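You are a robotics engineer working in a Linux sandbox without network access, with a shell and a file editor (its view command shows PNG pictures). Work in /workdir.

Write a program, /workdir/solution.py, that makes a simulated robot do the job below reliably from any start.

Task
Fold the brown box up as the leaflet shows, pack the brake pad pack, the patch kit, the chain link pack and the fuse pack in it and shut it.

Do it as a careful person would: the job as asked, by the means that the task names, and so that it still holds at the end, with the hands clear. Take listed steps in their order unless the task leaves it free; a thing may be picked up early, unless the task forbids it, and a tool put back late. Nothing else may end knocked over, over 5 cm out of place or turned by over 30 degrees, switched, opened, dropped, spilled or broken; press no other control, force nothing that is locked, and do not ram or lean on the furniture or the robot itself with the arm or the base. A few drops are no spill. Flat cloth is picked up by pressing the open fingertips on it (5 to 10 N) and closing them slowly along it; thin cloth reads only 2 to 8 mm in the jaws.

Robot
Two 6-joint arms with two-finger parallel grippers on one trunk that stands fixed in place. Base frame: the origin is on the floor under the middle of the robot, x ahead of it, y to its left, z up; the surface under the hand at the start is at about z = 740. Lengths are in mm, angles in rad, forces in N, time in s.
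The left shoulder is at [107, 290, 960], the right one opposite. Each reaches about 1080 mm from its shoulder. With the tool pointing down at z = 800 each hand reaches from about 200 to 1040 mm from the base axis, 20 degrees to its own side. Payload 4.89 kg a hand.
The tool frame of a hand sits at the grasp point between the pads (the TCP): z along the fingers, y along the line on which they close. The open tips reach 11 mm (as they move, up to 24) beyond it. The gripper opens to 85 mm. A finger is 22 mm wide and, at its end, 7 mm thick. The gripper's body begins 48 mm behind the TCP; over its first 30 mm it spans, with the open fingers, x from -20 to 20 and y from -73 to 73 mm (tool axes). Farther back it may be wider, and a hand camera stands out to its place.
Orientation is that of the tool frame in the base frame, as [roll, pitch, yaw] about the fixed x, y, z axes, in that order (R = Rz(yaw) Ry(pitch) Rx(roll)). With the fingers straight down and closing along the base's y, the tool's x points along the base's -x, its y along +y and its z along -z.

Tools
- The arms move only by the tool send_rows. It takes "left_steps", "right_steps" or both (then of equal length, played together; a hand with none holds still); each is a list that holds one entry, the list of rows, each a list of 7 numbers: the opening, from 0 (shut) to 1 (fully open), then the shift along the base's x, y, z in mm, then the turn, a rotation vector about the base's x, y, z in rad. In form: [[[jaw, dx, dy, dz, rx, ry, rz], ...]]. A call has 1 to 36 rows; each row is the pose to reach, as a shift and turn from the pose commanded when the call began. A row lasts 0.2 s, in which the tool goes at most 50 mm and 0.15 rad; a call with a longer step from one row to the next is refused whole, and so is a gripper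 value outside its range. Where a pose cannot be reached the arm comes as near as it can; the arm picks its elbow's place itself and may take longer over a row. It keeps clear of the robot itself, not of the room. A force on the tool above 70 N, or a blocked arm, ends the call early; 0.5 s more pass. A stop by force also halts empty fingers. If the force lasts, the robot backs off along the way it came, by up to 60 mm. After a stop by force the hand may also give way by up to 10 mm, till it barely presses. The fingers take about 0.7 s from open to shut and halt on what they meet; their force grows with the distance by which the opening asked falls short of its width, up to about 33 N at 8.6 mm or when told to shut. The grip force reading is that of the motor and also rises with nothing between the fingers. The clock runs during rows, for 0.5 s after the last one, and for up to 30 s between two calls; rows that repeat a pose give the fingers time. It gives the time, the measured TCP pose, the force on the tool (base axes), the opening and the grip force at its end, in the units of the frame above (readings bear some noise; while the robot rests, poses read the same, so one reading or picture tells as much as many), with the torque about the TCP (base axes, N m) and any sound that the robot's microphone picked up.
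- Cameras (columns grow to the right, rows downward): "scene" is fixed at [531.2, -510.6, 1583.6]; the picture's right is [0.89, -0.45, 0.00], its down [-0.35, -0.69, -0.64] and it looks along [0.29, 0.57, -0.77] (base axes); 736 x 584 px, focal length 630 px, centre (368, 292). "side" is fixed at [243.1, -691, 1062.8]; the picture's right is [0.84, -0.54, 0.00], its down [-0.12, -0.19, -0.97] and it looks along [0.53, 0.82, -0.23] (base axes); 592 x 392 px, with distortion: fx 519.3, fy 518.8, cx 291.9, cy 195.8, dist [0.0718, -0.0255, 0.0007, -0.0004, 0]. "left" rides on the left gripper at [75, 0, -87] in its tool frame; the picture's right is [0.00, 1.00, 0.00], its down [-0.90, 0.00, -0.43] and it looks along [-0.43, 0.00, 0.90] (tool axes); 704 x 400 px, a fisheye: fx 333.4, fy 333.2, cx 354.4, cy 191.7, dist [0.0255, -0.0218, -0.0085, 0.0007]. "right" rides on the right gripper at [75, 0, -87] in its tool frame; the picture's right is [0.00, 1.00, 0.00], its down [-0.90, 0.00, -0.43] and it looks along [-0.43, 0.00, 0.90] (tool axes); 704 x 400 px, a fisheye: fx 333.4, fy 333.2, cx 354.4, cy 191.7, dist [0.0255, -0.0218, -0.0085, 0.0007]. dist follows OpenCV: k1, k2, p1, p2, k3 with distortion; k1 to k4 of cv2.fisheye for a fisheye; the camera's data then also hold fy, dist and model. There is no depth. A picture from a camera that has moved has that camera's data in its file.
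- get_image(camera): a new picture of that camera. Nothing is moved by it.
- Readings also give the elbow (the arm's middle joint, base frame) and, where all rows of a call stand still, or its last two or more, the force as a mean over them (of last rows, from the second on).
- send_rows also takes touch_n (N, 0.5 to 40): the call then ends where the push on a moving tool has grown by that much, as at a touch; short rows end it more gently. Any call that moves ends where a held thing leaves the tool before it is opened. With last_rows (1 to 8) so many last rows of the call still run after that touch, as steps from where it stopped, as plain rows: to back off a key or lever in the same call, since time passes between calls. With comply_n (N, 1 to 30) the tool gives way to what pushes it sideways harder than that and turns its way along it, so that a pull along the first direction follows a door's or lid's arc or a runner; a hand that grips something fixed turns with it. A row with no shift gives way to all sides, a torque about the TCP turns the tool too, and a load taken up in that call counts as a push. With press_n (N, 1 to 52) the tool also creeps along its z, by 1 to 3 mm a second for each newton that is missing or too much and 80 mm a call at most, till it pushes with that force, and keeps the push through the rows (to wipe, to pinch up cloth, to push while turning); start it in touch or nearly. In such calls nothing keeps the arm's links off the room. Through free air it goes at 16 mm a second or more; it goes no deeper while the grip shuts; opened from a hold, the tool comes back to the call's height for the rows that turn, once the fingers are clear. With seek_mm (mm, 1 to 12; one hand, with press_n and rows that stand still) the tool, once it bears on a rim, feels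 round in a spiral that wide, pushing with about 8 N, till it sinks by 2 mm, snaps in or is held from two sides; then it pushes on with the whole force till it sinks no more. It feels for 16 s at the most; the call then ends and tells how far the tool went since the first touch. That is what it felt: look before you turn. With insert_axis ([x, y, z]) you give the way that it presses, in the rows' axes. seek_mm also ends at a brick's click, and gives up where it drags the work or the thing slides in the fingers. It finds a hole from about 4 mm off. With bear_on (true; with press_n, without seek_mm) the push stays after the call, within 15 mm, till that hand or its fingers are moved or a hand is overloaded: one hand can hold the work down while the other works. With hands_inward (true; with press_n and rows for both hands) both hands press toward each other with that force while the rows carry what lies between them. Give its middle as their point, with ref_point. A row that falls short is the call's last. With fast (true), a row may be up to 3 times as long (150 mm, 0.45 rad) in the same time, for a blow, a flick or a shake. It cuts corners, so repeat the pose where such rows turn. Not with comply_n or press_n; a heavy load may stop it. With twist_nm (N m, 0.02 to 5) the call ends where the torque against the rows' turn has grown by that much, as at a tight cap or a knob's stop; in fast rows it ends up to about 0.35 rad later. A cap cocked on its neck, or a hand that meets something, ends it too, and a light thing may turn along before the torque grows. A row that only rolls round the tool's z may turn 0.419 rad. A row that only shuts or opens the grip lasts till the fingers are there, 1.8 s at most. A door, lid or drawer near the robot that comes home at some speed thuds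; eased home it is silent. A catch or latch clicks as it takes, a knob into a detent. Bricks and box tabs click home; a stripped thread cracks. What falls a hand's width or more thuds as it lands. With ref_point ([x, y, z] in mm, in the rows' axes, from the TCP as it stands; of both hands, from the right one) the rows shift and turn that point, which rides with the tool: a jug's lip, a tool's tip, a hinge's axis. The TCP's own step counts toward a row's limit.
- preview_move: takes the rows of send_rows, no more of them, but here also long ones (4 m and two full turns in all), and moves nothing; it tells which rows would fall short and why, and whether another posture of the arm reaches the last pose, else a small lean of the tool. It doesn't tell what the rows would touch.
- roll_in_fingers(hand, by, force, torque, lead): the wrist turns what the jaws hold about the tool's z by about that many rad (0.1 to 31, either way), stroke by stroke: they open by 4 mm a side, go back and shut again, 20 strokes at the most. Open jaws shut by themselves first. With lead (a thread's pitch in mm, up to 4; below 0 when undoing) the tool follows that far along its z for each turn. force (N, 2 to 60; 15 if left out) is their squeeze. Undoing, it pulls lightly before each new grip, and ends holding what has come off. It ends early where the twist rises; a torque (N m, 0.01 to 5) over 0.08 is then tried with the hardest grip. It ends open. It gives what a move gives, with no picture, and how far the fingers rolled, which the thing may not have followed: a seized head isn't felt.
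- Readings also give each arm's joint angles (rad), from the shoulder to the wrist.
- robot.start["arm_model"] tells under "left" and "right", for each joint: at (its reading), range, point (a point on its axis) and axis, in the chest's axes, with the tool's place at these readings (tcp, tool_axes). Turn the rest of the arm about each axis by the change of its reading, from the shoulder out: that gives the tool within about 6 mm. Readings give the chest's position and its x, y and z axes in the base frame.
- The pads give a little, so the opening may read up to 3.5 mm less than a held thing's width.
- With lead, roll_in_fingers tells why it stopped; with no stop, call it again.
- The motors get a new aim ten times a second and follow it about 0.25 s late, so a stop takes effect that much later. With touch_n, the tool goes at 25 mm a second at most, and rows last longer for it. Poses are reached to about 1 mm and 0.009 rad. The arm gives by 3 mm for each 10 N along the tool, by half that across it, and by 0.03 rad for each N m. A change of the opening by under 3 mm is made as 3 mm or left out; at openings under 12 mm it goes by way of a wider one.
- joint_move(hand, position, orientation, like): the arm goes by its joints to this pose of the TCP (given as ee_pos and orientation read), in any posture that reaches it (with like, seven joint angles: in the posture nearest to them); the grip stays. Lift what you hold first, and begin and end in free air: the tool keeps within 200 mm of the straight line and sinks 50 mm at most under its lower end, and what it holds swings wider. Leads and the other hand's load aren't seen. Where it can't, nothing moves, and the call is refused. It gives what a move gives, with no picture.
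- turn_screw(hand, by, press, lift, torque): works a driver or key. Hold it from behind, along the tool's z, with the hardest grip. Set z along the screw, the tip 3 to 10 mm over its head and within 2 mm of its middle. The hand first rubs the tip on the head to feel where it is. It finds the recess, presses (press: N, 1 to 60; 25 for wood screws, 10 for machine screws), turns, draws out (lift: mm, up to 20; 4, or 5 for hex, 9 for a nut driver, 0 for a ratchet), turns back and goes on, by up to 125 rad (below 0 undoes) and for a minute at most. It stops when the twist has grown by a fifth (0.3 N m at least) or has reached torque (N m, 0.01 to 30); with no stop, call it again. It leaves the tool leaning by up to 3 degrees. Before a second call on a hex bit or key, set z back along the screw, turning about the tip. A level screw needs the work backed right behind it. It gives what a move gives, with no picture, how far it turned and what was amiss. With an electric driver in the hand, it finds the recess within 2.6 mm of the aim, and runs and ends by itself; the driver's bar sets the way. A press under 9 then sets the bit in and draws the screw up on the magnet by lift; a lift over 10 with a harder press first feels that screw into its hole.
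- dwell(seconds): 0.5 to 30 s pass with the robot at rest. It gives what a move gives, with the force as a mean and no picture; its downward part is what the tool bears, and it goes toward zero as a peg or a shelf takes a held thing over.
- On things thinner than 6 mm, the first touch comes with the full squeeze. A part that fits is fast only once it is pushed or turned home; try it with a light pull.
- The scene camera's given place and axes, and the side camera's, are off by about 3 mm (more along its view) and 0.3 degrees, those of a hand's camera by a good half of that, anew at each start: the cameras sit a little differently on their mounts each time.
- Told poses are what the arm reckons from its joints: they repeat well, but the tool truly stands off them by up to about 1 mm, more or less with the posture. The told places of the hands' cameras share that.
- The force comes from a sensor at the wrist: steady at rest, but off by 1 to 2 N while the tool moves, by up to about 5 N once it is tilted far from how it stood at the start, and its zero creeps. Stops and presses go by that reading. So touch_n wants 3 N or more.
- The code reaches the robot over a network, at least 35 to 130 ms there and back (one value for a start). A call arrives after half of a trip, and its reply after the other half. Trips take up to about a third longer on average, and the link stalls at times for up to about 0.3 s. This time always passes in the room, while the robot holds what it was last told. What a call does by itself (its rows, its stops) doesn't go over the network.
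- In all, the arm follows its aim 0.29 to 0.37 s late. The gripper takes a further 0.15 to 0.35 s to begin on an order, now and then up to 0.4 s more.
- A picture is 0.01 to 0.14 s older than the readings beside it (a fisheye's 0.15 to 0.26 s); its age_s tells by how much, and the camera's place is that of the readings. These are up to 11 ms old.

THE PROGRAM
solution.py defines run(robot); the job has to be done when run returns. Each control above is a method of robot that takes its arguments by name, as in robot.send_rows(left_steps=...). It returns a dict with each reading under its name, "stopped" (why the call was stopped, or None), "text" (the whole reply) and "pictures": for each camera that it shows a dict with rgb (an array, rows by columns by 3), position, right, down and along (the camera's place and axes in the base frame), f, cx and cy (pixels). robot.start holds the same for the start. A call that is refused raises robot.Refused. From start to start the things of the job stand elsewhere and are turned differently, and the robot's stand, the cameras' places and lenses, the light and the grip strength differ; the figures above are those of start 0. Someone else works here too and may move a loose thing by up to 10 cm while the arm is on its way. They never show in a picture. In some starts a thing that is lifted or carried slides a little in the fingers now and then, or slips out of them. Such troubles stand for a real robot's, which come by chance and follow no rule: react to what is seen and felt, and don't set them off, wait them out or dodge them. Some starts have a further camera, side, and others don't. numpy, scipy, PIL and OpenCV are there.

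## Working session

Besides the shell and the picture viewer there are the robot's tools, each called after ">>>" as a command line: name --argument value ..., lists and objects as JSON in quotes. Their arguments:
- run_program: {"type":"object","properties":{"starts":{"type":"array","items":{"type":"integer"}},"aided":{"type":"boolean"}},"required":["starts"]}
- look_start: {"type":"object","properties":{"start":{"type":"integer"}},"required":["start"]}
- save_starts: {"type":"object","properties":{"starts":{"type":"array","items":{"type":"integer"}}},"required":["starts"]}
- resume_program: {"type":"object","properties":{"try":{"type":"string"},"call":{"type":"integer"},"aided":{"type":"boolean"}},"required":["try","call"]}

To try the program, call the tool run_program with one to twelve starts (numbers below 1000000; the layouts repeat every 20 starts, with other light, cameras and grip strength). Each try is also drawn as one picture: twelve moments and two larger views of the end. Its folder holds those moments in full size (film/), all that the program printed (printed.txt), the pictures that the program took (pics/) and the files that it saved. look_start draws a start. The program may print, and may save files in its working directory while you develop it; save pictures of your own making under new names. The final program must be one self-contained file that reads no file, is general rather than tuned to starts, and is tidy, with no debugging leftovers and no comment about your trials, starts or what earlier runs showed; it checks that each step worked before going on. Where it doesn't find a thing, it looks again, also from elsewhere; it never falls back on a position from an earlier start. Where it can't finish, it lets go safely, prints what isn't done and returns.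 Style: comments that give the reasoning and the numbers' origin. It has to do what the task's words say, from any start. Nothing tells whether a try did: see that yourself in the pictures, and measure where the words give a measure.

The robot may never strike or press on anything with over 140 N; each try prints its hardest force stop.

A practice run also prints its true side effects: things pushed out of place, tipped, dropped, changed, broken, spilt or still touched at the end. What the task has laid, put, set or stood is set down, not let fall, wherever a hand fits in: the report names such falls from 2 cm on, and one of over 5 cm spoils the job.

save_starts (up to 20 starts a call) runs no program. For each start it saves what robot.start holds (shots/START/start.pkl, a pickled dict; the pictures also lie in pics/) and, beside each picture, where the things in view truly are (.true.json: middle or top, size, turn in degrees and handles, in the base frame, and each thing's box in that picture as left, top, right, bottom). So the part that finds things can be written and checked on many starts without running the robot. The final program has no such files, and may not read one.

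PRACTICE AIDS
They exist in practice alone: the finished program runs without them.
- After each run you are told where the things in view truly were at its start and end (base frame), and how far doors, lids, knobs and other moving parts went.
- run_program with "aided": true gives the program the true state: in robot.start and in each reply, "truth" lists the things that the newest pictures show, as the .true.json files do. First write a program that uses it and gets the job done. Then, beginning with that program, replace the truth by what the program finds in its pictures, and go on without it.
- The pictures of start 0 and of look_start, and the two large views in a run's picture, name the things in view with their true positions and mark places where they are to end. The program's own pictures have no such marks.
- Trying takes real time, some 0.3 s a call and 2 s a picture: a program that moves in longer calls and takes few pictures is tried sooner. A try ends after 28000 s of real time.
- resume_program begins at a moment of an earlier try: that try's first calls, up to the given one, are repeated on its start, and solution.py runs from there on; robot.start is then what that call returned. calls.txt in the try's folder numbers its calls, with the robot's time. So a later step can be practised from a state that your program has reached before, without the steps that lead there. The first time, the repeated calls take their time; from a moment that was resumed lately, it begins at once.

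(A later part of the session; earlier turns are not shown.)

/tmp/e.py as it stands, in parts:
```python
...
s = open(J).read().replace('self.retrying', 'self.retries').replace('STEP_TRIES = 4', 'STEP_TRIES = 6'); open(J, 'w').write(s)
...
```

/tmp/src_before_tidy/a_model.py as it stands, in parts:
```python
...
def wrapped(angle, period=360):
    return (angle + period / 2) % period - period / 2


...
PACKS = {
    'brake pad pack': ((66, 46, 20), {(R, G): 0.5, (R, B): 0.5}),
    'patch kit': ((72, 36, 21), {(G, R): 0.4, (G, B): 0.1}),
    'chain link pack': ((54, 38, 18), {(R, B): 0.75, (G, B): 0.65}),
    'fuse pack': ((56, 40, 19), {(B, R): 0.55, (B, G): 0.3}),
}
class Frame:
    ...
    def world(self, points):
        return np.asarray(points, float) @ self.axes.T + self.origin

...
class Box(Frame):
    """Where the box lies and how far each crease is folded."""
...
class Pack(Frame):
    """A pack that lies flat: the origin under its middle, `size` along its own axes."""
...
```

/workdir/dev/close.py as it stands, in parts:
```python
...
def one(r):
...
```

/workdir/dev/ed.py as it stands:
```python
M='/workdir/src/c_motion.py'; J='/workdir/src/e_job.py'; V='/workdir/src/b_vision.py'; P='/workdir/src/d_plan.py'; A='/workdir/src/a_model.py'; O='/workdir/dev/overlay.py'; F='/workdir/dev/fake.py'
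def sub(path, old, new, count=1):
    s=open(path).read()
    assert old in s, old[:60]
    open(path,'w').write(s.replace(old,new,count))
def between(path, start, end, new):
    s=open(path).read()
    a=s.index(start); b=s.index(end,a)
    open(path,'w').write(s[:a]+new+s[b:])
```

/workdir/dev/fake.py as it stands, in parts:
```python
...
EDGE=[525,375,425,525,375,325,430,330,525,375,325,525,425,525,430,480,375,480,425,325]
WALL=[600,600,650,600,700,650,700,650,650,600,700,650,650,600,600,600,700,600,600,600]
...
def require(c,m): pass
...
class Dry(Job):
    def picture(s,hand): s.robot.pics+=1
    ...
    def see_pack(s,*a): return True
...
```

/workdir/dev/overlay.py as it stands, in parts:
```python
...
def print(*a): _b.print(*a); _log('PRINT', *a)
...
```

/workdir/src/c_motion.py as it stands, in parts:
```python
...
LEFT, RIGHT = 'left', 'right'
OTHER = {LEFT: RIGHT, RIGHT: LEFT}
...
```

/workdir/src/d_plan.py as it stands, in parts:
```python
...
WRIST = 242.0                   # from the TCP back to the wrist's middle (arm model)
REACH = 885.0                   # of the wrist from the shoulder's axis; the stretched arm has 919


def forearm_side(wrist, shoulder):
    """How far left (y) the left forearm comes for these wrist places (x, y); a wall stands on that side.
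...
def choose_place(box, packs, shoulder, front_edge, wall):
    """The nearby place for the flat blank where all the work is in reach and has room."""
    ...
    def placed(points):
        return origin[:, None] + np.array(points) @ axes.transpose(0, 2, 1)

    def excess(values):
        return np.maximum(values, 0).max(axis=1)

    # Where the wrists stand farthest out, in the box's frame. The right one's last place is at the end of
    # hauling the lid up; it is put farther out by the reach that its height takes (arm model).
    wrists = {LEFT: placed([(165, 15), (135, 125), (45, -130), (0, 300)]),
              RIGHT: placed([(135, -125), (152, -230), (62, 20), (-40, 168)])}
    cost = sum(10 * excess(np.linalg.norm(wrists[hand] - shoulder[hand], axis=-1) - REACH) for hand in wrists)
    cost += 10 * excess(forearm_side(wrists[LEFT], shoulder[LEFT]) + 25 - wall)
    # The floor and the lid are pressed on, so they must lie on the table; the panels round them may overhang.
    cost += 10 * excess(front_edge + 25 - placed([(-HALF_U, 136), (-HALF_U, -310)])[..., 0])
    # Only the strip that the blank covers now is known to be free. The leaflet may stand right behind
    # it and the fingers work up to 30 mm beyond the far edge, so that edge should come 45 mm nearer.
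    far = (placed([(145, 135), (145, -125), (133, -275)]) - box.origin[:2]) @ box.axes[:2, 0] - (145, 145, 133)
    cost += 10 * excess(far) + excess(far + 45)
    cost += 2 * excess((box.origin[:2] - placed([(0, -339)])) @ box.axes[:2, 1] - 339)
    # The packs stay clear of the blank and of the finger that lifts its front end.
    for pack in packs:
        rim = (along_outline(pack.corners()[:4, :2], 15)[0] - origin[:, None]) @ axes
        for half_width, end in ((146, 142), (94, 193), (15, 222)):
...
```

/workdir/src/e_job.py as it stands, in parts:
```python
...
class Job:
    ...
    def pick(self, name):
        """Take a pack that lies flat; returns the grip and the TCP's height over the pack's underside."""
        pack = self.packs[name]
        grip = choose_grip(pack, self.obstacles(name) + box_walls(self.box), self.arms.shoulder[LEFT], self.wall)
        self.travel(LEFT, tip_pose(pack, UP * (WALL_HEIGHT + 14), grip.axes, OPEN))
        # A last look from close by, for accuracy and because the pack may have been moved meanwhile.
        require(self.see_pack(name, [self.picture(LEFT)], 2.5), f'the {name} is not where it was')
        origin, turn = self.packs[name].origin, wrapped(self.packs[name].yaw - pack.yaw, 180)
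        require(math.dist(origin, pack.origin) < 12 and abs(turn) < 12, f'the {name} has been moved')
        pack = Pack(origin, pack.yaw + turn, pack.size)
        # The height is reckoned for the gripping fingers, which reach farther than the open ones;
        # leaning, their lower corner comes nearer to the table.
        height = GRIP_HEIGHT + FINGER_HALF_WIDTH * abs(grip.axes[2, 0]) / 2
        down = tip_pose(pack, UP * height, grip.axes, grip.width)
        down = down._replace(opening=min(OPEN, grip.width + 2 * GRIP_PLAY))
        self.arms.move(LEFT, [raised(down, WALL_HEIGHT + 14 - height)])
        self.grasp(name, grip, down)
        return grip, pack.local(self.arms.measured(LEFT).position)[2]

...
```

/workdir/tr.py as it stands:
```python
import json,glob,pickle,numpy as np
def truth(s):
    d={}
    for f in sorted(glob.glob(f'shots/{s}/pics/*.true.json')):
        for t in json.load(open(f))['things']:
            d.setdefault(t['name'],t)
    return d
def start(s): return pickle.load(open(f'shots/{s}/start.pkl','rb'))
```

```bash
cd /workdir && sed -n 258,465p src/e_job.py
```

```text
            return self.box.local(self.arms.tip(hand))

        # The edge is 3 mm high, so the height is felt nearby, on the card: beside it there may be no table.
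        self.travel(hand, finger(-28, 14))
        require(self.arms.move(hand, [finger(-28, -3)], step=2, touch_n=3), f'the card at the {name} was not felt')
        low, beside = tip()[2] - CARD, length + 8
        self.arms.move(hand, [finger(-28, length + 10), finger(beside, length + 10), finger(beside, 28)], step=20)
        self.arms.settle(hand)
        if self.arms.move(hand, [finger(beside, low)], step=4, touch_n=6) and tip()[2] > 9:
            # A pack lies there; it is nudged out of the way.
            self.arms.move(hand, [finger(beside, 40), finger(length - 30, 40), finger(length - 30, 9),
                                  finger(beside + 8, 9), finger(beside, 9)], step=6)
            self.arms.move(hand, [finger(beside, low)], step=4, touch_n=6)
        require(tip()[2] < low + 2.5, f'something lies beside the {name}')
        for _ in range(2):
            if not self.arms.move(hand, [finger(length - 12, low)], step=3, touch_n=12):
                return finger   # it stands up already
            early = (tip()[:2] - crease) @ panel.out - FINGER_HALF_WIDTH - length
            if early < 4:
                break
            low += 1    # a touch well short of the card may be the table's own edge
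            self.arms.move(hand, [finger(length + early + 1, low)] * 2)
        # Drag on the table can feign a touch, and the pictures give the edge to 1 mm.
        crease += panel.out * min(early, 1)
        # An arc 7 mm too tight presses with about 20 N through the arm's give. That is built up slowly,
        # as a jolt would drag at the pinning fingers.
        arc = [finger((length - 7) * heading(angle)[0] - 1.5 * heading(angle / 2)[1],
                      low + (length - 7 + angle / 25) * heading(angle)[1]) for angle in range(0, 71, 5)]
        self.arms.move(hand, [finger(length - depth, low) for depth in range(1, 8)] + arc, step=8)
        self.arms.wait(2)
        # Let go, the panel stays at about 40 degrees, and the fingers go down behind it.
        self.arms.move(hand, [finger(0.3 * length, length + 12), finger(length + 5, length + 8),
                              finger(length + 5, 8)], step=15)
        return finger

    def fold_panel(self, name, hand, camera, at_crease, pin, deepest, rest):
        """Bend a panel to `deepest` so that it springs back to about `rest`."""
        self.pin(pin)
        finger, length = self.lift_panel(hand, name, camera, at_crease), PANELS[name].length

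        def on_panel(angle):
            """The fingers' lower corner on the panel's outer face, near its edge."""
            along = heading(angle)
            return finger(0.82 * length * along[0] + 1.5 * along[1], 1.5 + 0.82 * length * along[1] - 1.5 * along[0])

        self.arms.move(hand, [finger(0.83 * length, 8), finger(0.66 * length, 0.3 * length),
                              finger(0.42 * length, 0.55 * length),
                              *map(on_panel, (*range(90, deepest, 10), deepest))], step=6)
        self.arms.wait(CREEP)
        self.arms.move(hand, [*map(on_panel, range(deepest - 20, rest - 25, -15)),
                              finger(0.75 * length, 0.8 * length)], step=12)
        # A side wall's ears come down on the neighbouring panels and are bent outward by that.
        ears = {ear: -22 for ear, panel in PANELS.items() if panel.parent == name}
        self.check_folds(hand, {name: rest, **ears}, rest - 14)

    def fold_ear(self, name, hand, pin):
        """Sweep an ear inward with one finger, and pinch it on toward its side wall."""
        self.pin(pin)
        su, sv = np.sign(PANELS[name].hinge)
        axes = tool_axes(90 * sv)

        def finger(inward, beyond, opening):
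            """The inner pad `inward` of the side wall, the fingers' middle `beyond` the ear's crease."""
            return self.at(su * (HALF_U - inward + opening / 2), sv * (83.3 + beyond), 18, axes, opening)

        # Folding the side has bent its ears up to 20 degrees outward, so the fingers start beyond that.
        self.travel(hand, finger(-38, 42, 0))
        # The pinch bends the ear to about 150 degrees, while the outer finger backs the side wall.
        self.arms.move(hand, [finger(-14, 42, 0), finger(10, 42, 50), finger(25, 32, 50), finger(34, 12, 50),
                              finger(34, -15, 50), finger(32, -33, 44), *[finger(25, -33, 26.5)] * 3], step=6)
        self.arms.wait(CREEP)
        easing = [finger(gap, -33, gap + 1.5) for gap in (*range(25, 66, 5), 65, 65)]
        self.arms.move(hand, [*easing, finger(66, -33, 72)], step=20)
        self.check_folds(hand, {name: 90}, 75)

    def fold_inner_wall(self, pin):
        """Double the inner wall back. That leaves a ridge by which the front wall can be hauled up."""
        self.pin(pin)
        finger = self.lift_panel(LEFT, 'inner wall', 90, (0, 142))
        self.arms.move(LEFT, [finger(40, 8), finger(32, 15), finger(20, 24), finger(0, 26), finger(-26, 26)], step=6)
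        self.arms.wait(4)
        self.arms.move(LEFT, [finger(10, 26)], step=12)
        self.check_folds(LEFT, {'inner wall': 78}, 55)

    def haul(self, hand, holding, folds, least, deepest, release):
        """Pinch an upright panel and swing it along; `holding` gives the hand's pose by the first crease's angle."""
        name = next(iter(folds))
        if self.retries and self.is_folded(hand, folds, least):
            return
        start = self.box.folds[name]
        # The pinched panel leans away from the box, so the open fingers come down a little farther out.
        wide = holding(start)._replace(opening=55)
        wide = wide._replace(position=wide.position + self.box.axes[:, 1] * 5 * PANELS[name].out[1])
        self.travel(hand, raised(wide, 40))
        require(not self.arms.move(hand, [wide], step=5, touch_n=6), 'a finger landed on the card')
        self.arms.move(hand, [holding(start)] * 6)
        require(self.arms.measured(hand).opening > 0.8, 'the fingers missed the card')
        self.box = self.box.folded(folds)
        self.arms.move(hand, [*map(holding, np.arange(start + 4, deepest, 4)), holding(deepest)], step=15)
        self.arms.wait(CREEP)
        # It is eased back before it is let go, so that it does not snap back and shift the box.
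        last = holding(release)._replace(opening=60)
        self.arms.move(hand, [*map(holding, np.arange(deepest - 4, release, -4)), *[last] * 4,
                              last._replace(position=last.position - 70 * last.axes[:, 2])], step=15)
        self.check_folds(hand, folds, least)

    def raise_front(self, pin):
        def holding(angle):
            """The fingers on the inner wall, 23.5 mm over its crease, which swings 55.6 mm from the floor's."""
            lean = angle / 9
            return self.at(0, HALF_V + 55.6 * heading(angle)[0] - 23.5 * heading(lean)[1],
                           25 + 55.6 * heading(angle)[1], tool_axes(180, (0, -lean)))

        self.pin(pin)
        self.haul(LEFT, holding, {'front wall': 51, 'inner wall': 36}, least=38, deepest=94, release=65)

    def latch_front(self, pin):
        """Roll the inner wall down over the ears with the left hand; the right presses its tabs home."""
        self.pin(pin)

        def outer_pad(v, z, tilt, opening):
            # The hand leans to the near side to leave the wall's far part free for the other hand.
            return self.at(-48, v, z, turned((-tilt, 0, 0)) @ tool_axes(180, (-12, 0)), opening, (0, opening / 2))

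        # The outer finger pushes the front wall upright while the tilted inner one turns the inner wall down.
        self.travel(LEFT, outer_pad(174, 46, 35, 39))
        # It stops short of pressing the wall on the ears, as friction would then keep the hand from sinking.
        self.arms.move(LEFT, [outer_pad(v, z, 35, 39)
                              for v, z in ((150, 42), (130, 41), (115, 40), (100, 39), (88.5, 38))], step=6)
        for v, z, tilt, opening in ((89, 32, 27, 39), (89, 27, 18, 37), (89, 24, 10, 32), (88.5, 22, 4, 22),
                                    (87.5, 20, 0, 14), (86.5, 20, 0, 8)):
            self.arms.move(LEFT, [outer_pad(v, z, tilt, opening)] * 3, step=6, turn=0.05)
        require(self.arms.measured(LEFT).opening < 24, 'the inner wall has jammed between the fingers')
        # The left hand's pinch holds the box now.
        self.pinned = None
        self.arms.rise(RIGHT, self.box.origin[2] + WALL_HEIGHT + 14)
        axes = tool_axes(270, (0, -12))
        self.travel(RIGHT, self.at(66, 81, 66, axes))
        # The tabs take 28 N; with the arm's give, aiming 19 mm too deep presses with 35.
        clicks = self.arms.clicks
        self.arms.move(RIGHT, [self.at(66, 81, 33, axes)] * 4, step=2, touch_n=40)
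        # Freed of the pinch, the inner wall goes all the way down.
        self.arms.stay(LEFT, 5, opening=60)
        self.arms.wait(2)
        self.arms.rise(RIGHT, self.box.origin[2] + WALL_HEIGHT + 25)
        self.go_home(RIGHT)
        self.arms.rise(LEFT, self.box.origin[2] + CLEAR)
        # Unlatched, the wall springs back to under 60 degrees.
        folds = {'front wall': 90, 'wall top': 80, 'inner wall': 100}
        require(self.is_folded(LEFT, folds, 84) or self.arms.clicks >= clicks + 2, 'the tabs did not click home')
        self.box = self.box.folded(folds)

    def raise_lid(self, pin):
        """Haul the lid up by its flap, which creases the back wall."""
        def holding(angle):
            """The fingers on the flap, 15.5 mm from its crease, which swings 212.7 mm from the floor's."""
            lean = 0.4 * angle
            return self.at(-45, -HALF_V - 212.7 * heading(angle)[0] + 15.5 * heading(lean)[1],
                           1.5 + 212.7 * heading(angle)[1] + 15.5 * heading(lean)[0], tool_axes(180, (0, lean)))

        self.pin(pin)
        # The hand that shuts the lid has to get under it.
        self.haul(RIGHT, holding, {'back wall': 40, 'flap': 52}, least=34, deepest=96, release=60)
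        self.unpin()

    # ---- packing -------------------------------------------------------------------------------

    def obstacles(self, name):
        return [pack for other, pack in self.packs.items() if other != name]

    def look_down_on(self, point, height):
        """A picture from over a point, or from as near to that as the wall and the arm's reach allow."""
        shoulder, place = self.arms.shoulder[LEFT], np.array(point[:2], float)
        place[0] = max(place[0], 380)
        place = shoulder + (place - shoulder) * min(1, (REACH - 20) / np.linalg.norm(place - shoulder))
        while forearm_side(place, shoulder) + 25 > self.wall:
            place[1] -= 5
        self.travel(LEFT, tip_pose(Frame((*place, self.box.origin[2]), 0), UP * height, tool_axes(180), OPEN))
        return self.picture(LEFT)

    def locate_pack(self, name):
        """Look where the pack was; failing that in the box, and then over the table from high up."""
        stations = [(self.packs[name].origin, 140)] if name in self.packs else []
        stations += [(self.box.origin, 180)] + [((x, 330), 290) for x in (420, 600, 780)]
        for point, height in stations:
            views = [self.look_down_on(point, height)]
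            if not self.see_pack(name, views, 8):
                continue
            near = self.packs[name].origin
            if height > 140 or math.dist(near[:2], point[:2]) > 30:
                views = [self.look_down_on(near, 140)]
            # The other packs matter as obstacles.
            flat = {each: self.see_pack(each, views) for each in PACKS}
            if flat[name] and not self.retries:
                return self.packs[name]
            # It may have fallen. From farther out the fingers do not hide it. Print on a side face can
            # feign a tilt of nearly 20 degrees, and up to 25 the usual grip will do.
            views += [self.look_down_on(near + (40, aside, 0), 140) for aside in (-45, 45)]
            fallen, error = find_fallen_pack(views, name, near)
            if error < 2.5 and (abs(fallen.axes[2, 2]) < heading(25)[0]
                                or fallen.centre[2] > self.box.origin[2] + CARD + fallen.size[2]):
                return fallen
            if self.see_pack(name, views, 2.5):
                return self.packs[name]
        raise Trouble(f'the {name} is nowhere to be seen')

    def grasp(self, name, grip, down):
        """Bring the fingers down round a pack and shut them."""
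```

```bash
cd /workdir && cat src/c_motion.py
```

```text
# ------------------------------------------------------------------------------------------------
# Moving
# ------------------------------------------------------------------------------------------------

LEFT, RIGHT = 'left', 'right'
OTHER = {LEFT: RIGHT, RIGHT: LEFT}
OPEN = 85.0
FINGER_HALF_WIDTH = 11.0

# The TCP's place, the tool's axes as columns, and the opening.
Pose = namedtuple('Pose', 'position axes opening')


def tip_length(opening):
    """How far the fingertips reach beyond the TCP: their 57.5 mm links swing it from 11 (open) to 24."""
    return 11 + math.sqrt(57.5 ** 2 - (37 - (85.4 - opening) / 2) ** 2) - 44


def tool_axes(camera, lean=(0, 0)):
    """A tool that points down with its camera toward the heading `camera`, then leans its body along x and y."""
    x = np.append(heading(camera), 0)
    return turned((-lean[1], lean[0], 0)) @ np.column_stack([x, np.cross(-UP, x), -UP])


def tip_pose(frame, point, axes, opening=0.0, offset=(0, 0)):
    """The pose that puts the fingertips' middle (or the point `offset` from it, in tool axes) at `point`."""
    axes = frame.axes @ axes
    return Pose(frame.world(point) - axes @ (*offset, tip_length(opening)), axes, opening)


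def raised(pose, height):
    return pose._replace(position=pose.position + UP * height)


def carried(pose, start, end):
    """Where a pose gets to if it goes along with a frame."""
    return Pose(end.world(start.local(pose.position)), end.axes @ start.axes.T @ pose.axes, pose.opening)


def rotation_between(a, b):
    return Rotation.from_matrix(b @ a.T).as_rotvec()


class Arms:
    """Moves the hands along absolute poses."""

    def __init__(self, robot):
        self.robot, self.reply, self.clicks = robot, robot.start, 0
        self.shoulder = {hand: np.array(robot.start['arm_model'][hand]['point'][0][:2]) for hand in OTHER}
        self.aim = {hand: self.measured(hand) for hand in OTHER}

    def measured(self, hand):
        return Pose(np.array(self.reply[f'{hand}_ee_pos'], float),
                    Rotation.from_euler('xyz', self.reply[f'{hand}_orientation']).as_matrix(),
                    float(np.clip(self.reply[f'{hand}_opening'], 0, OPEN)))

    def tip(self, hand, offset=(0, 0)):
        pose = self.measured(hand)
        return pose.position + pose.axes @ (*offset, tip_length(pose.opening))

    def force(self, hand):
        return np.array(self.reply[f'{hand}_force'], float)

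    def settle(self, hand):
        """Count the next rows from where the hand truly is, which takes out the arm's standing error."""
        self.aim[hand] = self.measured(hand)._replace(opening=self.aim[hand].opening)

    def wait(self, seconds):
        self.reply = self.robot.dwell(seconds=seconds)

    def send(self, rows, **options):
        """One call with a list of poses for each hand that moves; returns why it was stopped, if it was."""
        self.reply = self.robot.send_rows(**options, **{f'{hand}_steps': [[
            [float(x) for x in (min(1, pose.opening / OPEN), *(pose.position - self.aim[hand].position),
                                *rotation_between(self.aim[hand].axes, pose.axes))]
            for pose in poses]] for hand, poses in rows.items()})
        self.clicks += self.reply['text'].count('click')
        for hand, poses in rows.items():
            self.aim[hand] = poses[-1]
            if self.reply['stopped'] or 'press_n' in options or 'out of reach' in self.reply['text']:
                self.settle(hand)
        return self.reply['stopped']

    def move(self, hand, poses, step=40, turn=0.13, **options):
        """Go through `poses` by rows of at most `step` mm and `turn` rad; True if a touch ended it."""
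        rows, last = [], self.aim[hand]
        for pose in poses:
            shift, swing = pose.position - last.position, rotation_between(last.axes, pose.axes)
            count = max(1, math.ceil(max(np.linalg.norm(shift) / step, np.linalg.norm(swing) / turn)))
            rows += [Pose(last.position + shift * i / count, turned(np.degrees(swing) * i / count) @ last.axes,
                          pose.opening) for i in range(1, count + 1)]
            last = pose
        for start in range(0, len(rows), 36):
            batch = rows[start:start + 36]
            stopped = self.send({hand: batch}, **options)
            if not stopped:
                continue
            if 'left the tool' in stopped:
                # Card that slides off a finger ends a call as a lost load does: the rest is still to do.
                # Whoever carries something checks the opening afterwards.
                row = re.search(r'row (\d+)', stopped)
                rest = rows[start + min(int(row.group(1)) if row else 1, len(batch) - 1):]
                return len(rest) < len(rows) and self.move(hand, rest, step, turn, **options)
            require('touch_n' in options and 'as was asked' in stopped, f'the {hand} hand was stopped: {stopped}')
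            return True
        return False

    def stay(self, hand, rows, opening=None, **options):
        """Keep the pose for some rows, for the fingers to open or shut or for a press to build up."""
        aim = self.aim[hand]
        self.move(hand, [aim if opening is None else aim._replace(opening=opening)] * rows, **options)

    def rise(self, hand, height):
        """Go straight up, at least far enough to undo a press, which leaves the aim up to 8 mm too deep."""
        self.move(hand, [raised(self.aim[hand], max(20, height - self.tip(hand)[2]))])
        self.settle(hand)

    def travel(self, hand, goal, height):
        """Go to `goal` with the fingertips at `height` or above on the way."""
        def lifted(pose):
            return raised(pose, max(0, height - (pose.position + pose.axes[:, 2] * tip_length(pose.opening))[2]))

        def bearing(pose):
            """The camera's heading, counted from the way to the shoulder; the wrist ends 175 from there."""
            home = self.shoulder[hand] - pose.position[:2]
            return wrapped(math.degrees(math.atan2(*pose.axes[1::-1, 0]) - math.atan2(*home[::-1])))

        start, end = lifted(self.aim[hand]), lifted(goal)
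        way = [start, end, goal]
        if abs(bearing(start) - bearing(end)) > 150:
            middle = (start.position + end.position) / 2
            home = math.degrees(math.atan2(*(self.shoulder[hand] - middle[:2])[::-1]))
            # Halfway round it has half the lean, which keeps the wrist between its two places.
            lean = turned(np.degrees(np.cross(-UP, start.axes[:, 2] + end.axes[:, 2]) / 2))
            way.insert(1, Pose(middle, lean @ tool_axes(home + (bearing(start) + bearing(end)) / 2), goal.opening))
        self.move(hand, way + [goal])
        require(np.linalg.norm(self.measured(hand).position - goal.position) < 6, f'the {hand} hand fell short')
        self.settle(hand)
```

```bash
cd /workdir && ls runs | tail -40 && ls runs/046_start5039 && grep -n -i "force\|stop" runs/046_start5039/printed.txt | head; grep -n -i "stop" runs/046_start5039/calls.txt | head -40
```

```text
036_start30
037_start30
038_start30
039_start32
040_start32
041_start100
041_start101
041_start102
041_start103
041_start104
041_start105
041_start106
041_start107
041_start108
041_start109
042_start105
043_start110
043_start111
043_start112
043_start113
043_start114
043_start115
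043_start116
043_start117
043_start118
043_start119
044_start111
045_start111
046_start5020
046_start5023
046_start5028
046_start5029
046_start5031
046_start5032
046_start5033
046_start5034
046_start5037
046_start5039
047_start5039
048_start5039
calls.txt
film
film.png
pics
printed.txt
solution.py
1:fold the near wing: the right hand was stopped: stopped in row 4 (right hand): the force on the tool passed its limit at 70 N (the readings are from after the stop); the commanded pose is now the measured one
```

```bash
cd /workdir && cat dev/fake.py | head -150; cat dev/plans.py; cat dev/synth.py
```

```text
"""kinematic dry run: python3 dev/fake.py [layouts]"""
import sys,glob; sys.path[:0]=['.','dev']
from tr import truth,start
exec(''.join(open(f).read() for f in sorted(glob.glob('src/*.py'))))
EDGE=[525,375,425,525,375,325,430,330,525,375,325,525,425,525,430,480,375,480,425,325]
WALL=[600,600,650,600,700,650,700,650,650,600,700,650,650,600,600,600,700,600,600,600]
def rod(v): return cv2.Rodrigues(np.asarray(v,float))[0]
class Arm:
    def __init__(s,m):
        i=[0,1,3,4,5,6]; s.q0=np.array(m['at'])[i]; s.q=s.q0.copy(); s.P=np.array(m['point'])[i]+[0,0,960]; s.A=np.array(m['axis'])[i]
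        s.A/=np.linalg.norm(s.A,axis=1,keepdims=True); s.rng=np.array(m['range'])[i]; s.t=np.array(m['tcp'])+[0,0,960]; s.R=np.array(m['tool_axes']).T
        u,_,vt=np.linalg.svd(s.R); s.R=u@vt; s.w=85.; s.fk()
    def fk(s):
        R=np.eye(3); t=np.zeros(3); s.p=[]; s.a=[]
        for k in range(6):
            s.p.append(R@s.P[k]+t); s.a.append(R@s.A[k]); Q=rod(s.A[k]*(s.q[k]-s.q0[k])); t=t+R@(s.P[k]-Q@s.P[k]); R=R@Q
        s.p=np.array(s.p); s.a=np.array(s.a); s.tcp=R@s.t+t; s.ax=R@s.R
    def ik(s,p,R):
        for _ in range(25):
            e=np.r_[p-s.tcp,200*cv2.Rodrigues(R@s.ax.T)[0][:,0]]
            if np.abs(e).max()<.3: break
            J=np.vstack([np.cross(s.a,s.tcp-s.p).T,200*s.a.T])
            s.q=np.clip(s.q+np.clip(np.linalg.solve(J.T@J+25*np.eye(6),J.T@e),-.3,.3),*s.rng.T); s.fk()
        return np.abs(e).max()
    def links(s):
        p,a=s.p,s.a; n=p[3]-p[4]; n/=np.linalg.norm(n); w3=s.tcp-242*s.ax[:,2]
        C=[(p[1],p[2]-131*n,58),(p[2],p[3],44),(p[3]+20*n,p[4],44),(p[4],w3,42),(w3,p[5],42)]
        return np.vstack([np.c_[np.linspace(u,v,2+int(np.linalg.norm(v-u)/20)),np.full(2+int(np.linalg.norm(v-u)/20),r)] for u,v,r in C])
    def grip(s):
        w=s.w/2; e=tip_length(s.w); S=[(0,0,-62,20),(0,0,-85,36),(0,0,-110,39),(0,0,-135,40)]
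        S+=[(x,y,z,14) for x,z in((84,-94),(86,-106),(60,-110)) for y in(-9,9)]+[(-41,0,-92,17),(-41,0,-115,17)]
        for k in(-1,1):
            S+=[(x,k*(w+6.5),e-z,7) for x in(-5,5) for z in(7,18,30)]+[(x,k*y,z,11) for x in(-6,6) for y,z in((w+8,e-48),(w+22,e-54),((w+22+54+w*.2)/2,(e-54-66-w*.4)/2),(54+w*.2,-66-w*.4))]
        S=np.array(S,float); return np.c_[S[:,:3]@s.ax.T+s.tcp,S[:,3]]
def gap(A,B): return (np.linalg.norm(A[:,None,:3]-B[None,:,:3],axis=-1)-A[:,None,3]-B[None,:,3]).min()
class Fake:
    class Refused(Exception): pass
    def __init__(s,n):
        s.n=n; s.start=start(n); s.arm={h:Arm(s.start['arm_model'][h]) for h in OTHER}; s.tag=''; s.log={}; s.t=0; s.calls=0
    def reply(s,stop=None):
        r={'stopped':stop,'text':'click'}
        for h,a in s.arm.items(): r.update({h+'_ee_pos':a.tcp,h+'_orientation':Rotation.from_matrix(a.ax).as_euler('xyz'),h+'_opening':a.w,h+'_force':[0,0,0]})
        return r
    def dwell(s,seconds): s.t+=seconds; return s.reply()
    def note(s,k,v):
        d=s.log.setdefault(s.tag,{}); 
        if v<d.get(k,(1e9,))[0]: d[k]=(v,[s.job.box.local(a.tcp).round().astype(int).tolist() for a in s.arm.values()] if s.job.box else '')
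    def send_rows(s,touch_n=None,**kw):
        H={h:(s.arm[h].tcp,s.arm[h].ax,kw[h+'_steps'][0]) for h in OTHER if h+'_steps' in kw}; s.t+=.5; s.calls+=1; stop=None
        if touch_n and s.touch is not None:
            (h,(p0,R0,rows)),=H.items()
            k=np.linalg.norm(rows[-1][1:4]); rows=[[rows[-1][0]]+list(np.array(rows[-1][1:])*max(0,k-s.touch)/k*f) for f in(.33,.66,1)]; stop='as was asked'; H={h:(p0,R0,rows)}
        for i in range(len(next(iter(H.values()))[2])):
            s.t+=.2
            for h,(p0,R0,rows) in H.items():
                a=s.arm[h]; r=rows[i]; a.w=r[0]*85; s.note('ik',-a.ik(p0+r[1:4],rod(r[4:])@R0))
            L,Rr=s.arm['left'],s.arm['right']; l,rl,g,rg=L.links(),Rr.links(),L.grip(),Rr.grip()
            s.note('links',gap(l,rl)); s.note('grip',min(gap(g,rg),gap(g,rl),gap(l,rg)))
            s.note('wall',WALL[s.n]-max((l[:,1]+l[:,3]).max(),(g[:,1]+g[:,3]).max()))
            s.note('low',min((x[:,2]-x[:,3]).min() for x in(l,rl))-740)
            s.note('elbow',np.degrees(a.q[2])); s.note('lim',np.degrees(min((a.q-a.rng[:,0])[[0,1,3,4,5]].min(),(a.rng[:,1]-a.q).min())))
        return s.reply(stop)
def require(c,m): pass
_move=Arms.move
def mv(self,hand,poses,step=40,turn=.13,**o):
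    c=sys._getframe(1).f_code.co_name
    self.robot.touch={'land':9,'lift_panel':{2:6,4:None,3:12}.get(step),'put':4,'latch_front':12}.get(c)
    return _move(self,hand,poses,step,turn,**o)
Arms.move=mv
class Dry(Job):
    def picture(s,hand): s.robot.pics+=1
    def see_box(s,views,**k): return True
    def see_pack(s,*a): return True
score_folds=lambda *a:0
def dry(n):
    global spot_box,fit_box,find_table_edge
    F=Fake(n); F.pics=0; j=F.job=Dry(F); T=truth(n); b=T['brown box']; B0=Box((*b['centre'][:2],740),wrapped(b['yaw']+180))
    j.packs={k:Pack((*T[k]['centre'][:2],740),T[k]['yaw'],PACKS[k][0]) for k in PACKS}
    spot_box=lambda v,g,*a:g; fit_box=lambda v,g,*a,**k:Fit(j.box or B0,{},999,1,0)
    find_table_edge=lambda v,ax,*a:((EDGE[n]+4,WALL[n]-24)[ax],1)
    for st in j.steps():
        F.tag=st[0]; j.folds_before=j.box and j.box.folds; st[1](*st[2:])
    if len(sys.argv)>1: print('%2d from %s %.0f to %s %.0f edge %d  t=%.0f calls %d pics %d'%(n,B0.origin[:2],B0.yaw,j.place.origin[:2],j.place.yaw,EDGE[n],F.t,F.calls,F.pics),flush=True)
    return F.log
if __name__=='__main__':
    from multiprocessing import Pool
    ns=[int(a) for a in sys.argv[1:]] or list(range(20))
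    logs=dict(zip(ns,Pool(2).map(dry,ns)))
    LIM={'ik':-1,'links':50,'grip':20,'wall':15,'low':90,'elbow':20,'lim':6}
    for tag in logs[ns[0]]:
        for k,lim in LIM.items():
            vals=sorted((logs[n][tag][k][0],n) for n in ns if tag in logs[n])
            if vals[0][0]<lim: print('%-28s %-5s'%(tag,k),' '.join('%d:%.0f'%(n,v) for v,n in vals[:6] if v<lim),logs[vals[0][1]][tag][k][1])
import sys; sys.path[:0]=['.','dev']
from edges import *
from tr import truth,start
def one(r):
    n=int(r.split('start')[-1])%20; views=first(r); S=start(n)
    class Rb: start=S
    j=Job(Rb); it=iter(views); j.picture=lambda h:next(it); j.arms.travel=lambda *a:None
    try: j.survey()
    except StopIteration: return r+' needs more views '+str(list(j.packs))
    T=truth(n)
    return '%s n=%2d box %s %.0f -> %s %.0f wall %.0f pack errs %s'%(r[5:],n,j.box.origin[:2].round(),j.box.yaw,j.place.origin[:2].round(),j.place.yaw,j.wall,[round(math.dist(j.packs[k].origin[:2],T[k]['centre'][:2])) for k in PACKS])
if __name__=='__main__':
    from multiprocessing import Pool
    for l in Pool(2).map(one,sorted(glob.glob('runs/041_*')+glob.glob('runs/043_*'))): print(l)
"""dry run on made-up layouts drawn from the ranges of the known ones: python3 dev/synth.py N"""
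import sys,pickle; sys.path[:0]=['.','dev']; N=int(sys.argv[1]) if sys.argv[1:] else 0; sys.argv=sys.argv[:1]
import fake; from fake import *
def overhang(B,edge): return edge-B.rims()[0][:,0].min()
def make(seed):
    r=np.random.default_rng(seed)
    while True:
        edge=r.choice([325,375,425,480,525]); wall=r.choice([600,600,650,700])
        B=Box((edge+r.uniform(115,300),r.uniform(0,150),740),r.uniform(-30,36))
        if B.origin[0]>805 or overhang(B,edge)>OVER or B.rims()[0][:,0].max()-edge>500: continue
        P={}
        for k in PACKS:
            for _ in range(200):
                p=Pack((edge+r.uniform(55,440),r.uniform(200,wall-105),740),r.uniform(-180,180),PACKS[k][0])
                loc=B.local(p.origin)
                if p.gap_to(B.rims()[0])>14 and loc[1]>150 and (abs(loc[0])>146 or loc[1]>200) and all(math.dist(p.origin,q.origin)>78 for q in P.values()) and p.origin[0]<950: P[k]=p; break
        if len(P)==4: return edge,wall,B,P
OVER=35
def dry2(seed,drift=18,lay=None):
    edge,wall,B0,P=lay or make(seed)
    F=Fake(0); fake.WALL[0]=wall; F.pics=0; j=F.job=Dry(F); j.packs=dict(P)
    fake.spot_box=lambda v,g,*a:g; fake.fit_box=lambda v,g,*a,**k:Fit(j.box or B0,{},999,1,0)
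    fake.find_table_edge=lambda v,ax,*a:((edge+4,wall-24)[ax],1)
    for st in j.steps():
        F.tag=st[0]; j.folds_before=j.box and j.box.folds
        try: st[1](*st[2:])
        except Trouble as t: F.log.setdefault(F.tag,{})['trouble']=(-1,str(t)); break
        if st[0]=='fold the near side': j.box=Box(j.box.origin+(drift,0,0),j.box.yaw,j.box.folds)
    return 'edge %d wall %d from %s %.0f to %s %.0f'%(edge,wall,B0.origin[:2].round(),B0.yaw,j.place.origin[:2].round(),j.place.yaw),F.log
if __name__=='__main__':
    from multiprocessing import Pool
    res=Pool(2).map(dry2,range(N)); pickle.dump(res,open('/tmp/synth.pkl','wb'))
    LIM={'trouble':0,'ik':-2,'links':35,'grip':8,'wall':5,'low':80,'elbow':12,'lim':2}; bad=set()
    for tag in res[0][1]:
        for k,lim in LIM.items():
            vals=sorted((log[tag][k][0],n) for n,(_,log) in enumerate(res) if k in log.get(tag,{}))
            vals=[v for v in vals if v[0]<lim]
            if vals: print('%-28s %-5s (%d)'%(tag,k,len(vals)),' '.join('%d:%.0f'%(n,v) for v,n in vals[:7]),res[vals[0][1]][1][tag][k][1]); bad|={n for v,n in vals[:3]}
    for n in sorted(bad): print(n,res[n][0])
```

```bash
cd /workdir && cat > /tmp/wingd.py <<'EOF'
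import sys; sys.path[:0]=['.','dev']; sys.argv=sys.argv[:1]
from fake import *
for n in range(20):
    T=truth(n); b=T['brown box']; B0=Box((*b['centre'][:2],740),wrapped(b['yaw']+180))
    packs=[Pack((*T[k]['centre'][:2],740),T[k]['yaw'],PACKS[k][0]) for k in PACKS]
    S=start(n); sh={h:np.array(S['arm_model'][h]['point'][0][:2]) for h in OTHER}
    pl=choose_place(B0,packs,sh,EDGE[n]+4,WALL[n]-4)
    w=pl.world((-152,-230,0)); s=pl.world((-164,-10,0))
    print(n,B0.origin[:2].round(),round(B0.yaw),'->',pl.origin[:2].round(),round(pl.yaw),'edge',EDGE[n],'wing finger',w[:2].round(),'d',round(np.linalg.norm(w[:2]-sh[RIGHT])),'side finger',s[:2].round(),'dR',round(np.linalg.norm(s[:2]-sh[RIGHT])), sh[RIGHT])
EOF
python3 /tmp/wingd.py
```

```text
0 [745.  79.] 7 -> [675.  69.] -1 edge 525 wing finger [ 519. -158.] d 528 side finger [511.  62.] dR 660 [  60. -420.]
1 [581.  67.] -15 -> [521.  77.] -3 edge 375 wing finger [ 357. -145.] d 405 side finger [357.  76.] dR 578 [  60. -420.]
2 [582.  84.] -12 -> [532.  94.] 0 edge 425 wing finger [ 380. -136.] d 428 side finger [368.  84.] dR 591 [  60. -420.]
3 [681. 115.] 10 -> [661.  95.] 2 edge 525 wing finger [ 517. -140.] d 536 side finger [497.  79.] dR 664 [  60. -420.]
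4 [545.  73.] 9 -> [505.  53.] 1 edge 375 wing finger [ 357. -180.] d 382 side finger [341.  40.] dR 539 [  60. -420.]
5 [540. 109.] -3 -> [460. 119.] 1 edge 325 wing finger [ 312. -114.] d 397 side finger [296. 106.] dR 577 [  60. -420.]
6 [582. 141.] 0 -> [562. 111.] 0 edge 430 wing finger [ 410. -119.] d 462 side finger [398. 101.] dR 621 [  60. -420.]
7 [446. 136.] -1 -> [446. 136.] -1 edge 330 wing finger [290. -91.] d 401 side finger [282. 129.] dR 592 [  60. -420.]
8 [801. 115.] 6 -> [671. 105.] 6 edge 525 wing finger [ 544. -140.] d 559 side finger [509.  78.] dR 670 [  60. -420.]
9 [571.   4.] -29 -> [491.  84.] -1 edge 375 wing finger [ 335. -143.] d 390 side finger [327.  77.] dR 564 [  60. -420.]
10 [509. 112.] -7 -> [469. 132.] -3 edge 325 wing finger [305. -90.] d 411 side finger [305. 131.] dR 603 [  60. -420.]
11 [707.  91.] -11 -> [667.  81.] -3 edge 525 wing finger [ 503. -141.] d 524 side finger [503.  80.] dR 668 [  60. -420.]
12 [724. 109.] -12 -> [604. 129.] 4 edge 425 wing finger [ 468. -111.] d 512 side finger [441. 108.] dR 651 [  60. -420.]
13 [708.   9.] 13 -> [668.  -1.] 5 edge 525 wing finger [ 537. -243.] d 508 side finger [505. -25.] dR 595 [  60. -420.]
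14 [586.  60.] 28 -> [556.   0.] 0 edge 430 wing finger [ 404. -230.] d 393 side finger [392. -10.] dR 528 [  60. -420.]
15 [672.  13.] 0 -> [622.  13.] 0 edge 480 wing finger [ 470. -217.] d 458 side finger [458.   3.] dR 581 [  60. -420.]
16 [499. 146.] 3 -> [499. 146.] 3 edge 375 wing finger [359. -92.] d 444 side finger [336. 127.] dR 613 [  60. -420.]
17 [709.  34.] 19 -> [639.  14.] 7 edge 480 wing finger [ 516. -233.] d 493 side finger [477. -16.] dR 581 [  60. -420.]
18 [593.  42.] 7 -> [573.  42.] 7 edge 425 wing finger [ 450. -205.] d 446 side finger [411.  12.] dR 557 [  60. -420.]
19 [484.  29.] 36 -> [454. -51.] 0 edge 325 wing finger [ 302. -281.] d 279 side finger [290. -61.] dR 426 [  60. -420.]
```

```bash
cd /workdir && cp -r src /tmp/src_v2 && cat > /tmp/e1.py <<'EOF'
from ed import *
sub(P, """    cost += 10 * excess(forearm_side(wrists[LEFT], shoulder[LEFT]) + 25 - wall)
""", """    cost += 10 * excess(forearm_side(wrists[LEFT], shoulder[LEFT]) + 25 - wall)
    # At the near wing the right hand comes nearest to the trunk, and its elbow is then close to its limit.
    cost += 10 * excess(NEAREST - np.linalg.norm(placed([(-152, -230)]) - shoulder[RIGHT], axis=-1))
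""")
sub(P, """REACH = 885.0                   # of the wrist from the shoulder's axis; the stretched arm has 919
""", """REACH = 885.0                   # of the wrist from the shoulder's axis; the stretched arm has 919
NEAREST = 325.0                 # the same with the hand on the table; at 275 the arm would meet the trunk
""")
sub(J, """        require(self.see_pack(name, [self.picture(LEFT)], 2.5), f'the {name} is not where it was')
        origin, turn = self.packs[name].origin, wrapped(self.packs[name].yaw - pack.yaw, 180)
        require(math.dist(origin, pack.origin) < 12 and abs(turn) < 12, f'the {name} has been moved')
        pack = Pack(origin, pack.yaw + turn, pack.size)
""", """        view = self.picture(LEFT)
        require(self.see_pack(name, [view], 8), f'the {name} is not where it was')
        origin, turn = self.packs[name].origin, wrapped(self.packs[name].yaw - pack.yaw, 180)
        require(math.dist(origin, pack.origin) < 12 and abs(turn) < 12, f'the {name} has been moved')
        # The hand's shadow can swallow a side face; then the place seen from higher up is the better one.
        if self.see_pack(name, [view]):
            pack = Pack(origin, pack.yaw + turn, pack.size)
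""")
EOF
PYTHONPATH=dev python3 /tmp/e1.py && python3 /tmp/wingd.py | sed -n '5p;10p;15p;20p'; cat dev/close.py; sed -n '/^def find_pack/,/^def /p' src/b_vision.py
```

```text
4 [545.  73.] 9 -> [505.  53.] 1 edge 375 wing finger [ 357. -180.] d 382 side finger [341.  40.] dR 539 [  60. -420.]
9 [571.   4.] -29 -> [491.  84.] -1 edge 375 wing finger [ 335. -143.] d 390 side finger [327.  77.] dR 564 [  60. -420.]
14 [586.  60.] 28 -> [556.   0.] 0 edge 430 wing finger [ 404. -230.] d 393 side finger [392. -10.] dR 528 [  60. -420.]
19 [484.  29.] 36 -> [474. -31.] 8 edge 325 wing finger [ 355. -280.] d 327 side finger [313. -64.] dR 437 [  60. -420.]
import sys; sys.path[:0]=['.','dev']
from edges import *
def one(r):
    fs=[f for f in sorted(glob.glob(r+'/pics/*_left.png')) if not f.split('/')[-1].startswith('000')]
    cam=Camera(load(fs[0])); out=[]
    for f in fs[14:]:
        d=json.load(open(f[:-4]+'.json')); z=d['position'][2]
        if not (z<916 or 970<z<985): continue
        v=View(load(f),cam); aim=v.on_level((354,260 if z<916 else 140),750)
        c=[(math.dist(p.origin[:2],aim[:2]),e,k) for k in PACKS for p,e in [find_pack(v,k,740,lambda m:math.dist(m[:2],aim[:2])<60)] if p is not None]
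        if c: out.append(('close' if z<916 else 'mid',min(c)[2],round(min(c)[1],2),r[-4:],f.split('/')[-1][:3]))
    return out
if __name__=='__main__':
    from multiprocessing import Pool
    A=sum(Pool(2).map(one,sorted(glob.glob('runs/04[136]_*'))),[])
    for kind in('close','mid'):
        for k in PACKS:
            e=sorted([(a[2],a[3]+':'+a[4]) for a in A if a[:2]==(kind,k)],reverse=True)
            print(kind,k,len(e),'median',e[len(e)//2][0],' '.join('%.1f(%s)'%x for x in e[:9]))
def find_pack(view, name, level, plausible):
    """The pack lying flat at that level, and how badly (px) it fits the picture; (None, inf) if it is unseen.

    plausible: tells for a place whether the pack may be there, as other things share its colour.
    """
    def pack(x):
        return Pack((x[0], x[1], level), x[2], PACKS[name][0])

    best = None, math.inf
    for middle, rim in pack_patches(view, name, level):
        if plausible(middle):
            x, error = fit_block(lambda x: beyond_outline(view, pack(x).corners(), rim),
                                 [(*middle[:2], yaw) for yaw in (0, 45, 90, 135)])
            if error < best[1]:
                best = pack(x), error
    return best


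def find_fallen_pack(views, name, near):
```

```bash
cd /workdir && (time python3 dev/fake.py) 2>&1 | tail -30 && (time python3 dev/synth.py 160) 2>&1 | tail -30
```

```text
find the blank               wall  16:11 15:14 
fold the near side           links 10:49 [[45, -4, 18], [-71, -10, 42]]
fold the far side            grip  10:18 7:18 11:18 0:18 16:18 5:18 [[71, 10, 42], [-49, -30, 18]]
latch the inner wall         links 17:33 13:33 19:36 18:40 8:42 15:44 [[-53, 82, 44], [66, 76, 69]]
latch the inner wall         grip  7:15 16:15 11:15 10:15 0:15 5:15 [[-53, 82, 45], [58, 52, 137]]
fold the near wing           links 14:50 1:50 8:50 11:50 4:50 17:50 [[40, -225, 18], [-72, -230, 39]]
fold the near wing           grip  12:15 6:15 2:15 16:15 1:15 9:15 [[40, -225, 18], [-75, -230, 27]]
fold the far wing            grip  19:15 14:15 4:15 18:15 17:15 15:15 [[-22, -180, 18], [75, -228, 27]]
fold the flap                grip  19:14 17:14 18:14 14:14 15:14 8:14 [[0, -166, 18], [0, -282, 27]]
shut the lid                 wall  3:14 [[0, 141, 88], [0, -58, 73]]

real	0m23.992s
user	0m43.808s
sys	0m0.128s
fold the near side           links (1) 122:34 [[45, -4, 18], [-71, -10, 42]]
latch the inner wall         links (12) 66:30 50:30 73:31 99:32 41:32 63:32 91:33 [[-53, 83, 45], [66, 76, 69]]
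50 edge 525 wall 600 from [760.  10.] 7 to [700.  20.] 7
66 edge 525 wall 700 from [768.  11.] 11 to [708.  31.] 7
73 edge 525 wall 600 from [696.  40.] 35 to [666. -40.] 3
122 edge 325 wall 700 from [534. 116.] -25 to [464. 216.] -1

real	2m56.641s
user	5m48.453s
sys	0m0.356s
```

```bash
cd /workdir && ./mk final && cp solution.py /tmp/final_v3.py && awk 'length>120' solution.py | wc -l && python3 -m pyflakes solution.py 2>&1 | head; diff /tmp/final_v2.py solution.py
```

```text
0
python3.13: No module named pyflakes
634a635
> NEAREST = 325.0                 # the same with the hand on the table; at 275 the arm would meet the trunk
668a670,671
>     # At the near wing the right hand comes nearest to the trunk, and its elbow is then close to its limit.
>     cost += 10 * excess(NEAREST - np.linalg.norm(placed([(-152, -230)]) - shoulder[RIGHT], axis=-1))
1267c1270,1271
<         require(self.see_pack(name, [self.picture(LEFT)], 2.5), f'the {name} is not where it was')
---
>         view = self.picture(LEFT)
>         require(self.see_pack(name, [view], 8), f'the {name} is not where it was')
1270c1274,1276
<         pack = Pack(origin, pack.yaw + turn, pack.size)
---
>         # The hand's shadow can swallow a side face; then the place seen from higher up is the better one.
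>         if self.see_pack(name, [view]):
>             pack = Pack(origin, pack.yaw + turn, pack.size)
```

>>> run_program --starts '[5020]'

```text
start 5020: the program ran to its end; ended at 866 s after 336 calls; force stops 0; side effects: none; picture: runs/049_start5020/film.png
truly, at the start (base frame, mm): brown box middle [745.0, 79.0, 741.0], turned -173.0 degrees; brake pad pack middle [613.0, 309.0, 750.0], turned 145.0 degrees; brown box inside top [746.0, 77.0, 743.0], turned -173.0 degrees; patch kit middle [689.0, 413.0, 750.0], turned -157.0 degrees; chain link pack middle [881.0, 408.0, 749.0], turned -44.0 degrees; fuse pack middle [710.0, 325.0, 749.0], turned 78.0 degrees; brown box right back ear middle [638.0, -45.0, 741.0], turned to 0.0 degrees (shut 90.0, open 0.0); brown box right side middle [625.0, 65.0, 741.0], turned to 0.0 degrees (shut 90.0, open 0.0); brown box right lid wing middle [661.0, -153.0, 741.0], turned to 0.0 degrees (shut 90.0, open 0.0); brown box right front ear middle [612.0, 177.0, 741.0], turned to -0.0 degrees (shut 90.0, open 0.0); brown box back wall middle [758.0, -31.0, 741.0], turned to -0.0 degrees (shut 90.0, open 0.0); brown box lid middle [771.0, -137.0, 741.0], turned to 0.0 degrees (shut 90.0, open 0.0); brown box front wall middle [732.0, 190.0, 741.0], turned to -0.0 degrees (shut 90.0, open 0.0); brown box wall top middle [729.0, 217.0, 741.0], turned to -0.0 degrees (shut 90.0, open 0.0); brown box inner wall middle [726.0, 245.0, 741.0], turned to -0.0 degrees (shut 90.0, open 0.0); brown box lid flap middle [783.0, -237.0, 741.0], turned to 0.0 degrees (shut 90.0, open 0.0)
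truly, at the end (base frame, mm): brown box middle [693.0, 74.0, 741.0], turned -176.0 degrees; brake pad pack middle [657.0, 41.0, 753.0], turned -175.0 degrees; brown box inside top [693.0, 72.0, 743.0], turned -176.0 degrees; patch kit middle [728.0, 113.0, 753.0], turned 4.0 degrees; chain link pack middle [652.0, 108.0, 752.0], turned 5.0 degrees; fuse pack middle [733.0, 47.0, 752.0], turned 5.0 degrees; brown box wall top middle [687.0, 157.0, 791.0], turned to 90.1 degrees (shut 90.0, open 0.0); brown box right front ear middle [620.0, 152.0, 766.0], turned to 89.6 degrees (shut 90.0, open 0.0); brown box lid flap middle [688.0, 149.0, 770.0], turned to 86.8 degrees (shut 90.0, open 0.0); brown box front wall middle [687.0, 161.0, 766.0], turned to 89.4 degrees (shut 90.0, open 0.0); brown box inner wall middle [687.0, 154.0, 766.0], turned to 89.1 degrees (shut 90.0, open 0.0); brown box lid middle [694.0, 67.0, 790.0], turned to 92.8 degrees (shut 90.0, open 0.0); brown box left front ear middle [754.0, 162.0, 766.0], turned to 89.6 degrees (shut 90.0, open 0.0); brown box right lid wing middle [602.0, 63.0, 771.0], turned to 89.9 degrees (shut 90.0, open 0.0); brown box right side middle [597.0, 67.0, 766.0], turned to 89.3 degrees (shut 90.0, open 0.0); brown box back wall middle [700.0, -13.0, 766.0], turned to 87.4 degrees (shut 90.0, open 0.0)
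truly, parts that move: brown box right back ear turns from 90 (shut) to 0 (open) degrees: 0 at the start, -39.7 to 151.9 on the way, 89.4 at the end; brown box right side turns from 90 (shut) to 0 (open) degrees: 0 at the start, 0 to 149.5 on the way, 89.3 at the end; brown box right lid wing turns from 90 (shut) to 0 (open) degrees: 0 at the start, 0 to 153.8 on the way, 89.9 at the end; brown box right front ear turns from 90 (shut) to 0 (open) degrees: -0 at the start, -39.8 to 152.8 on the way, 89.6 at the end; brown box back wall turns from 90 (shut) to 0 (open) degrees: -0 at the start, -1.5 to 90.5 on the way, 87.4 at the end; brown box lid turns from 90 (shut) to 0 (open) degrees: 0 at the start, -0.4 to 92.8 on the way, 92.8 at the end; brown box front wall turns from 90 (shut) to 0 (open) degrees: -0 at the start, -0.1 to 90.6 on the way, 89.4 at the end; brown box wall top turns from 90 (shut) to 0 (open) degrees: -0 at the start, -0.9 to 92.2 on the way, 90.1 at the end
The box is folded, packed and shut.
```

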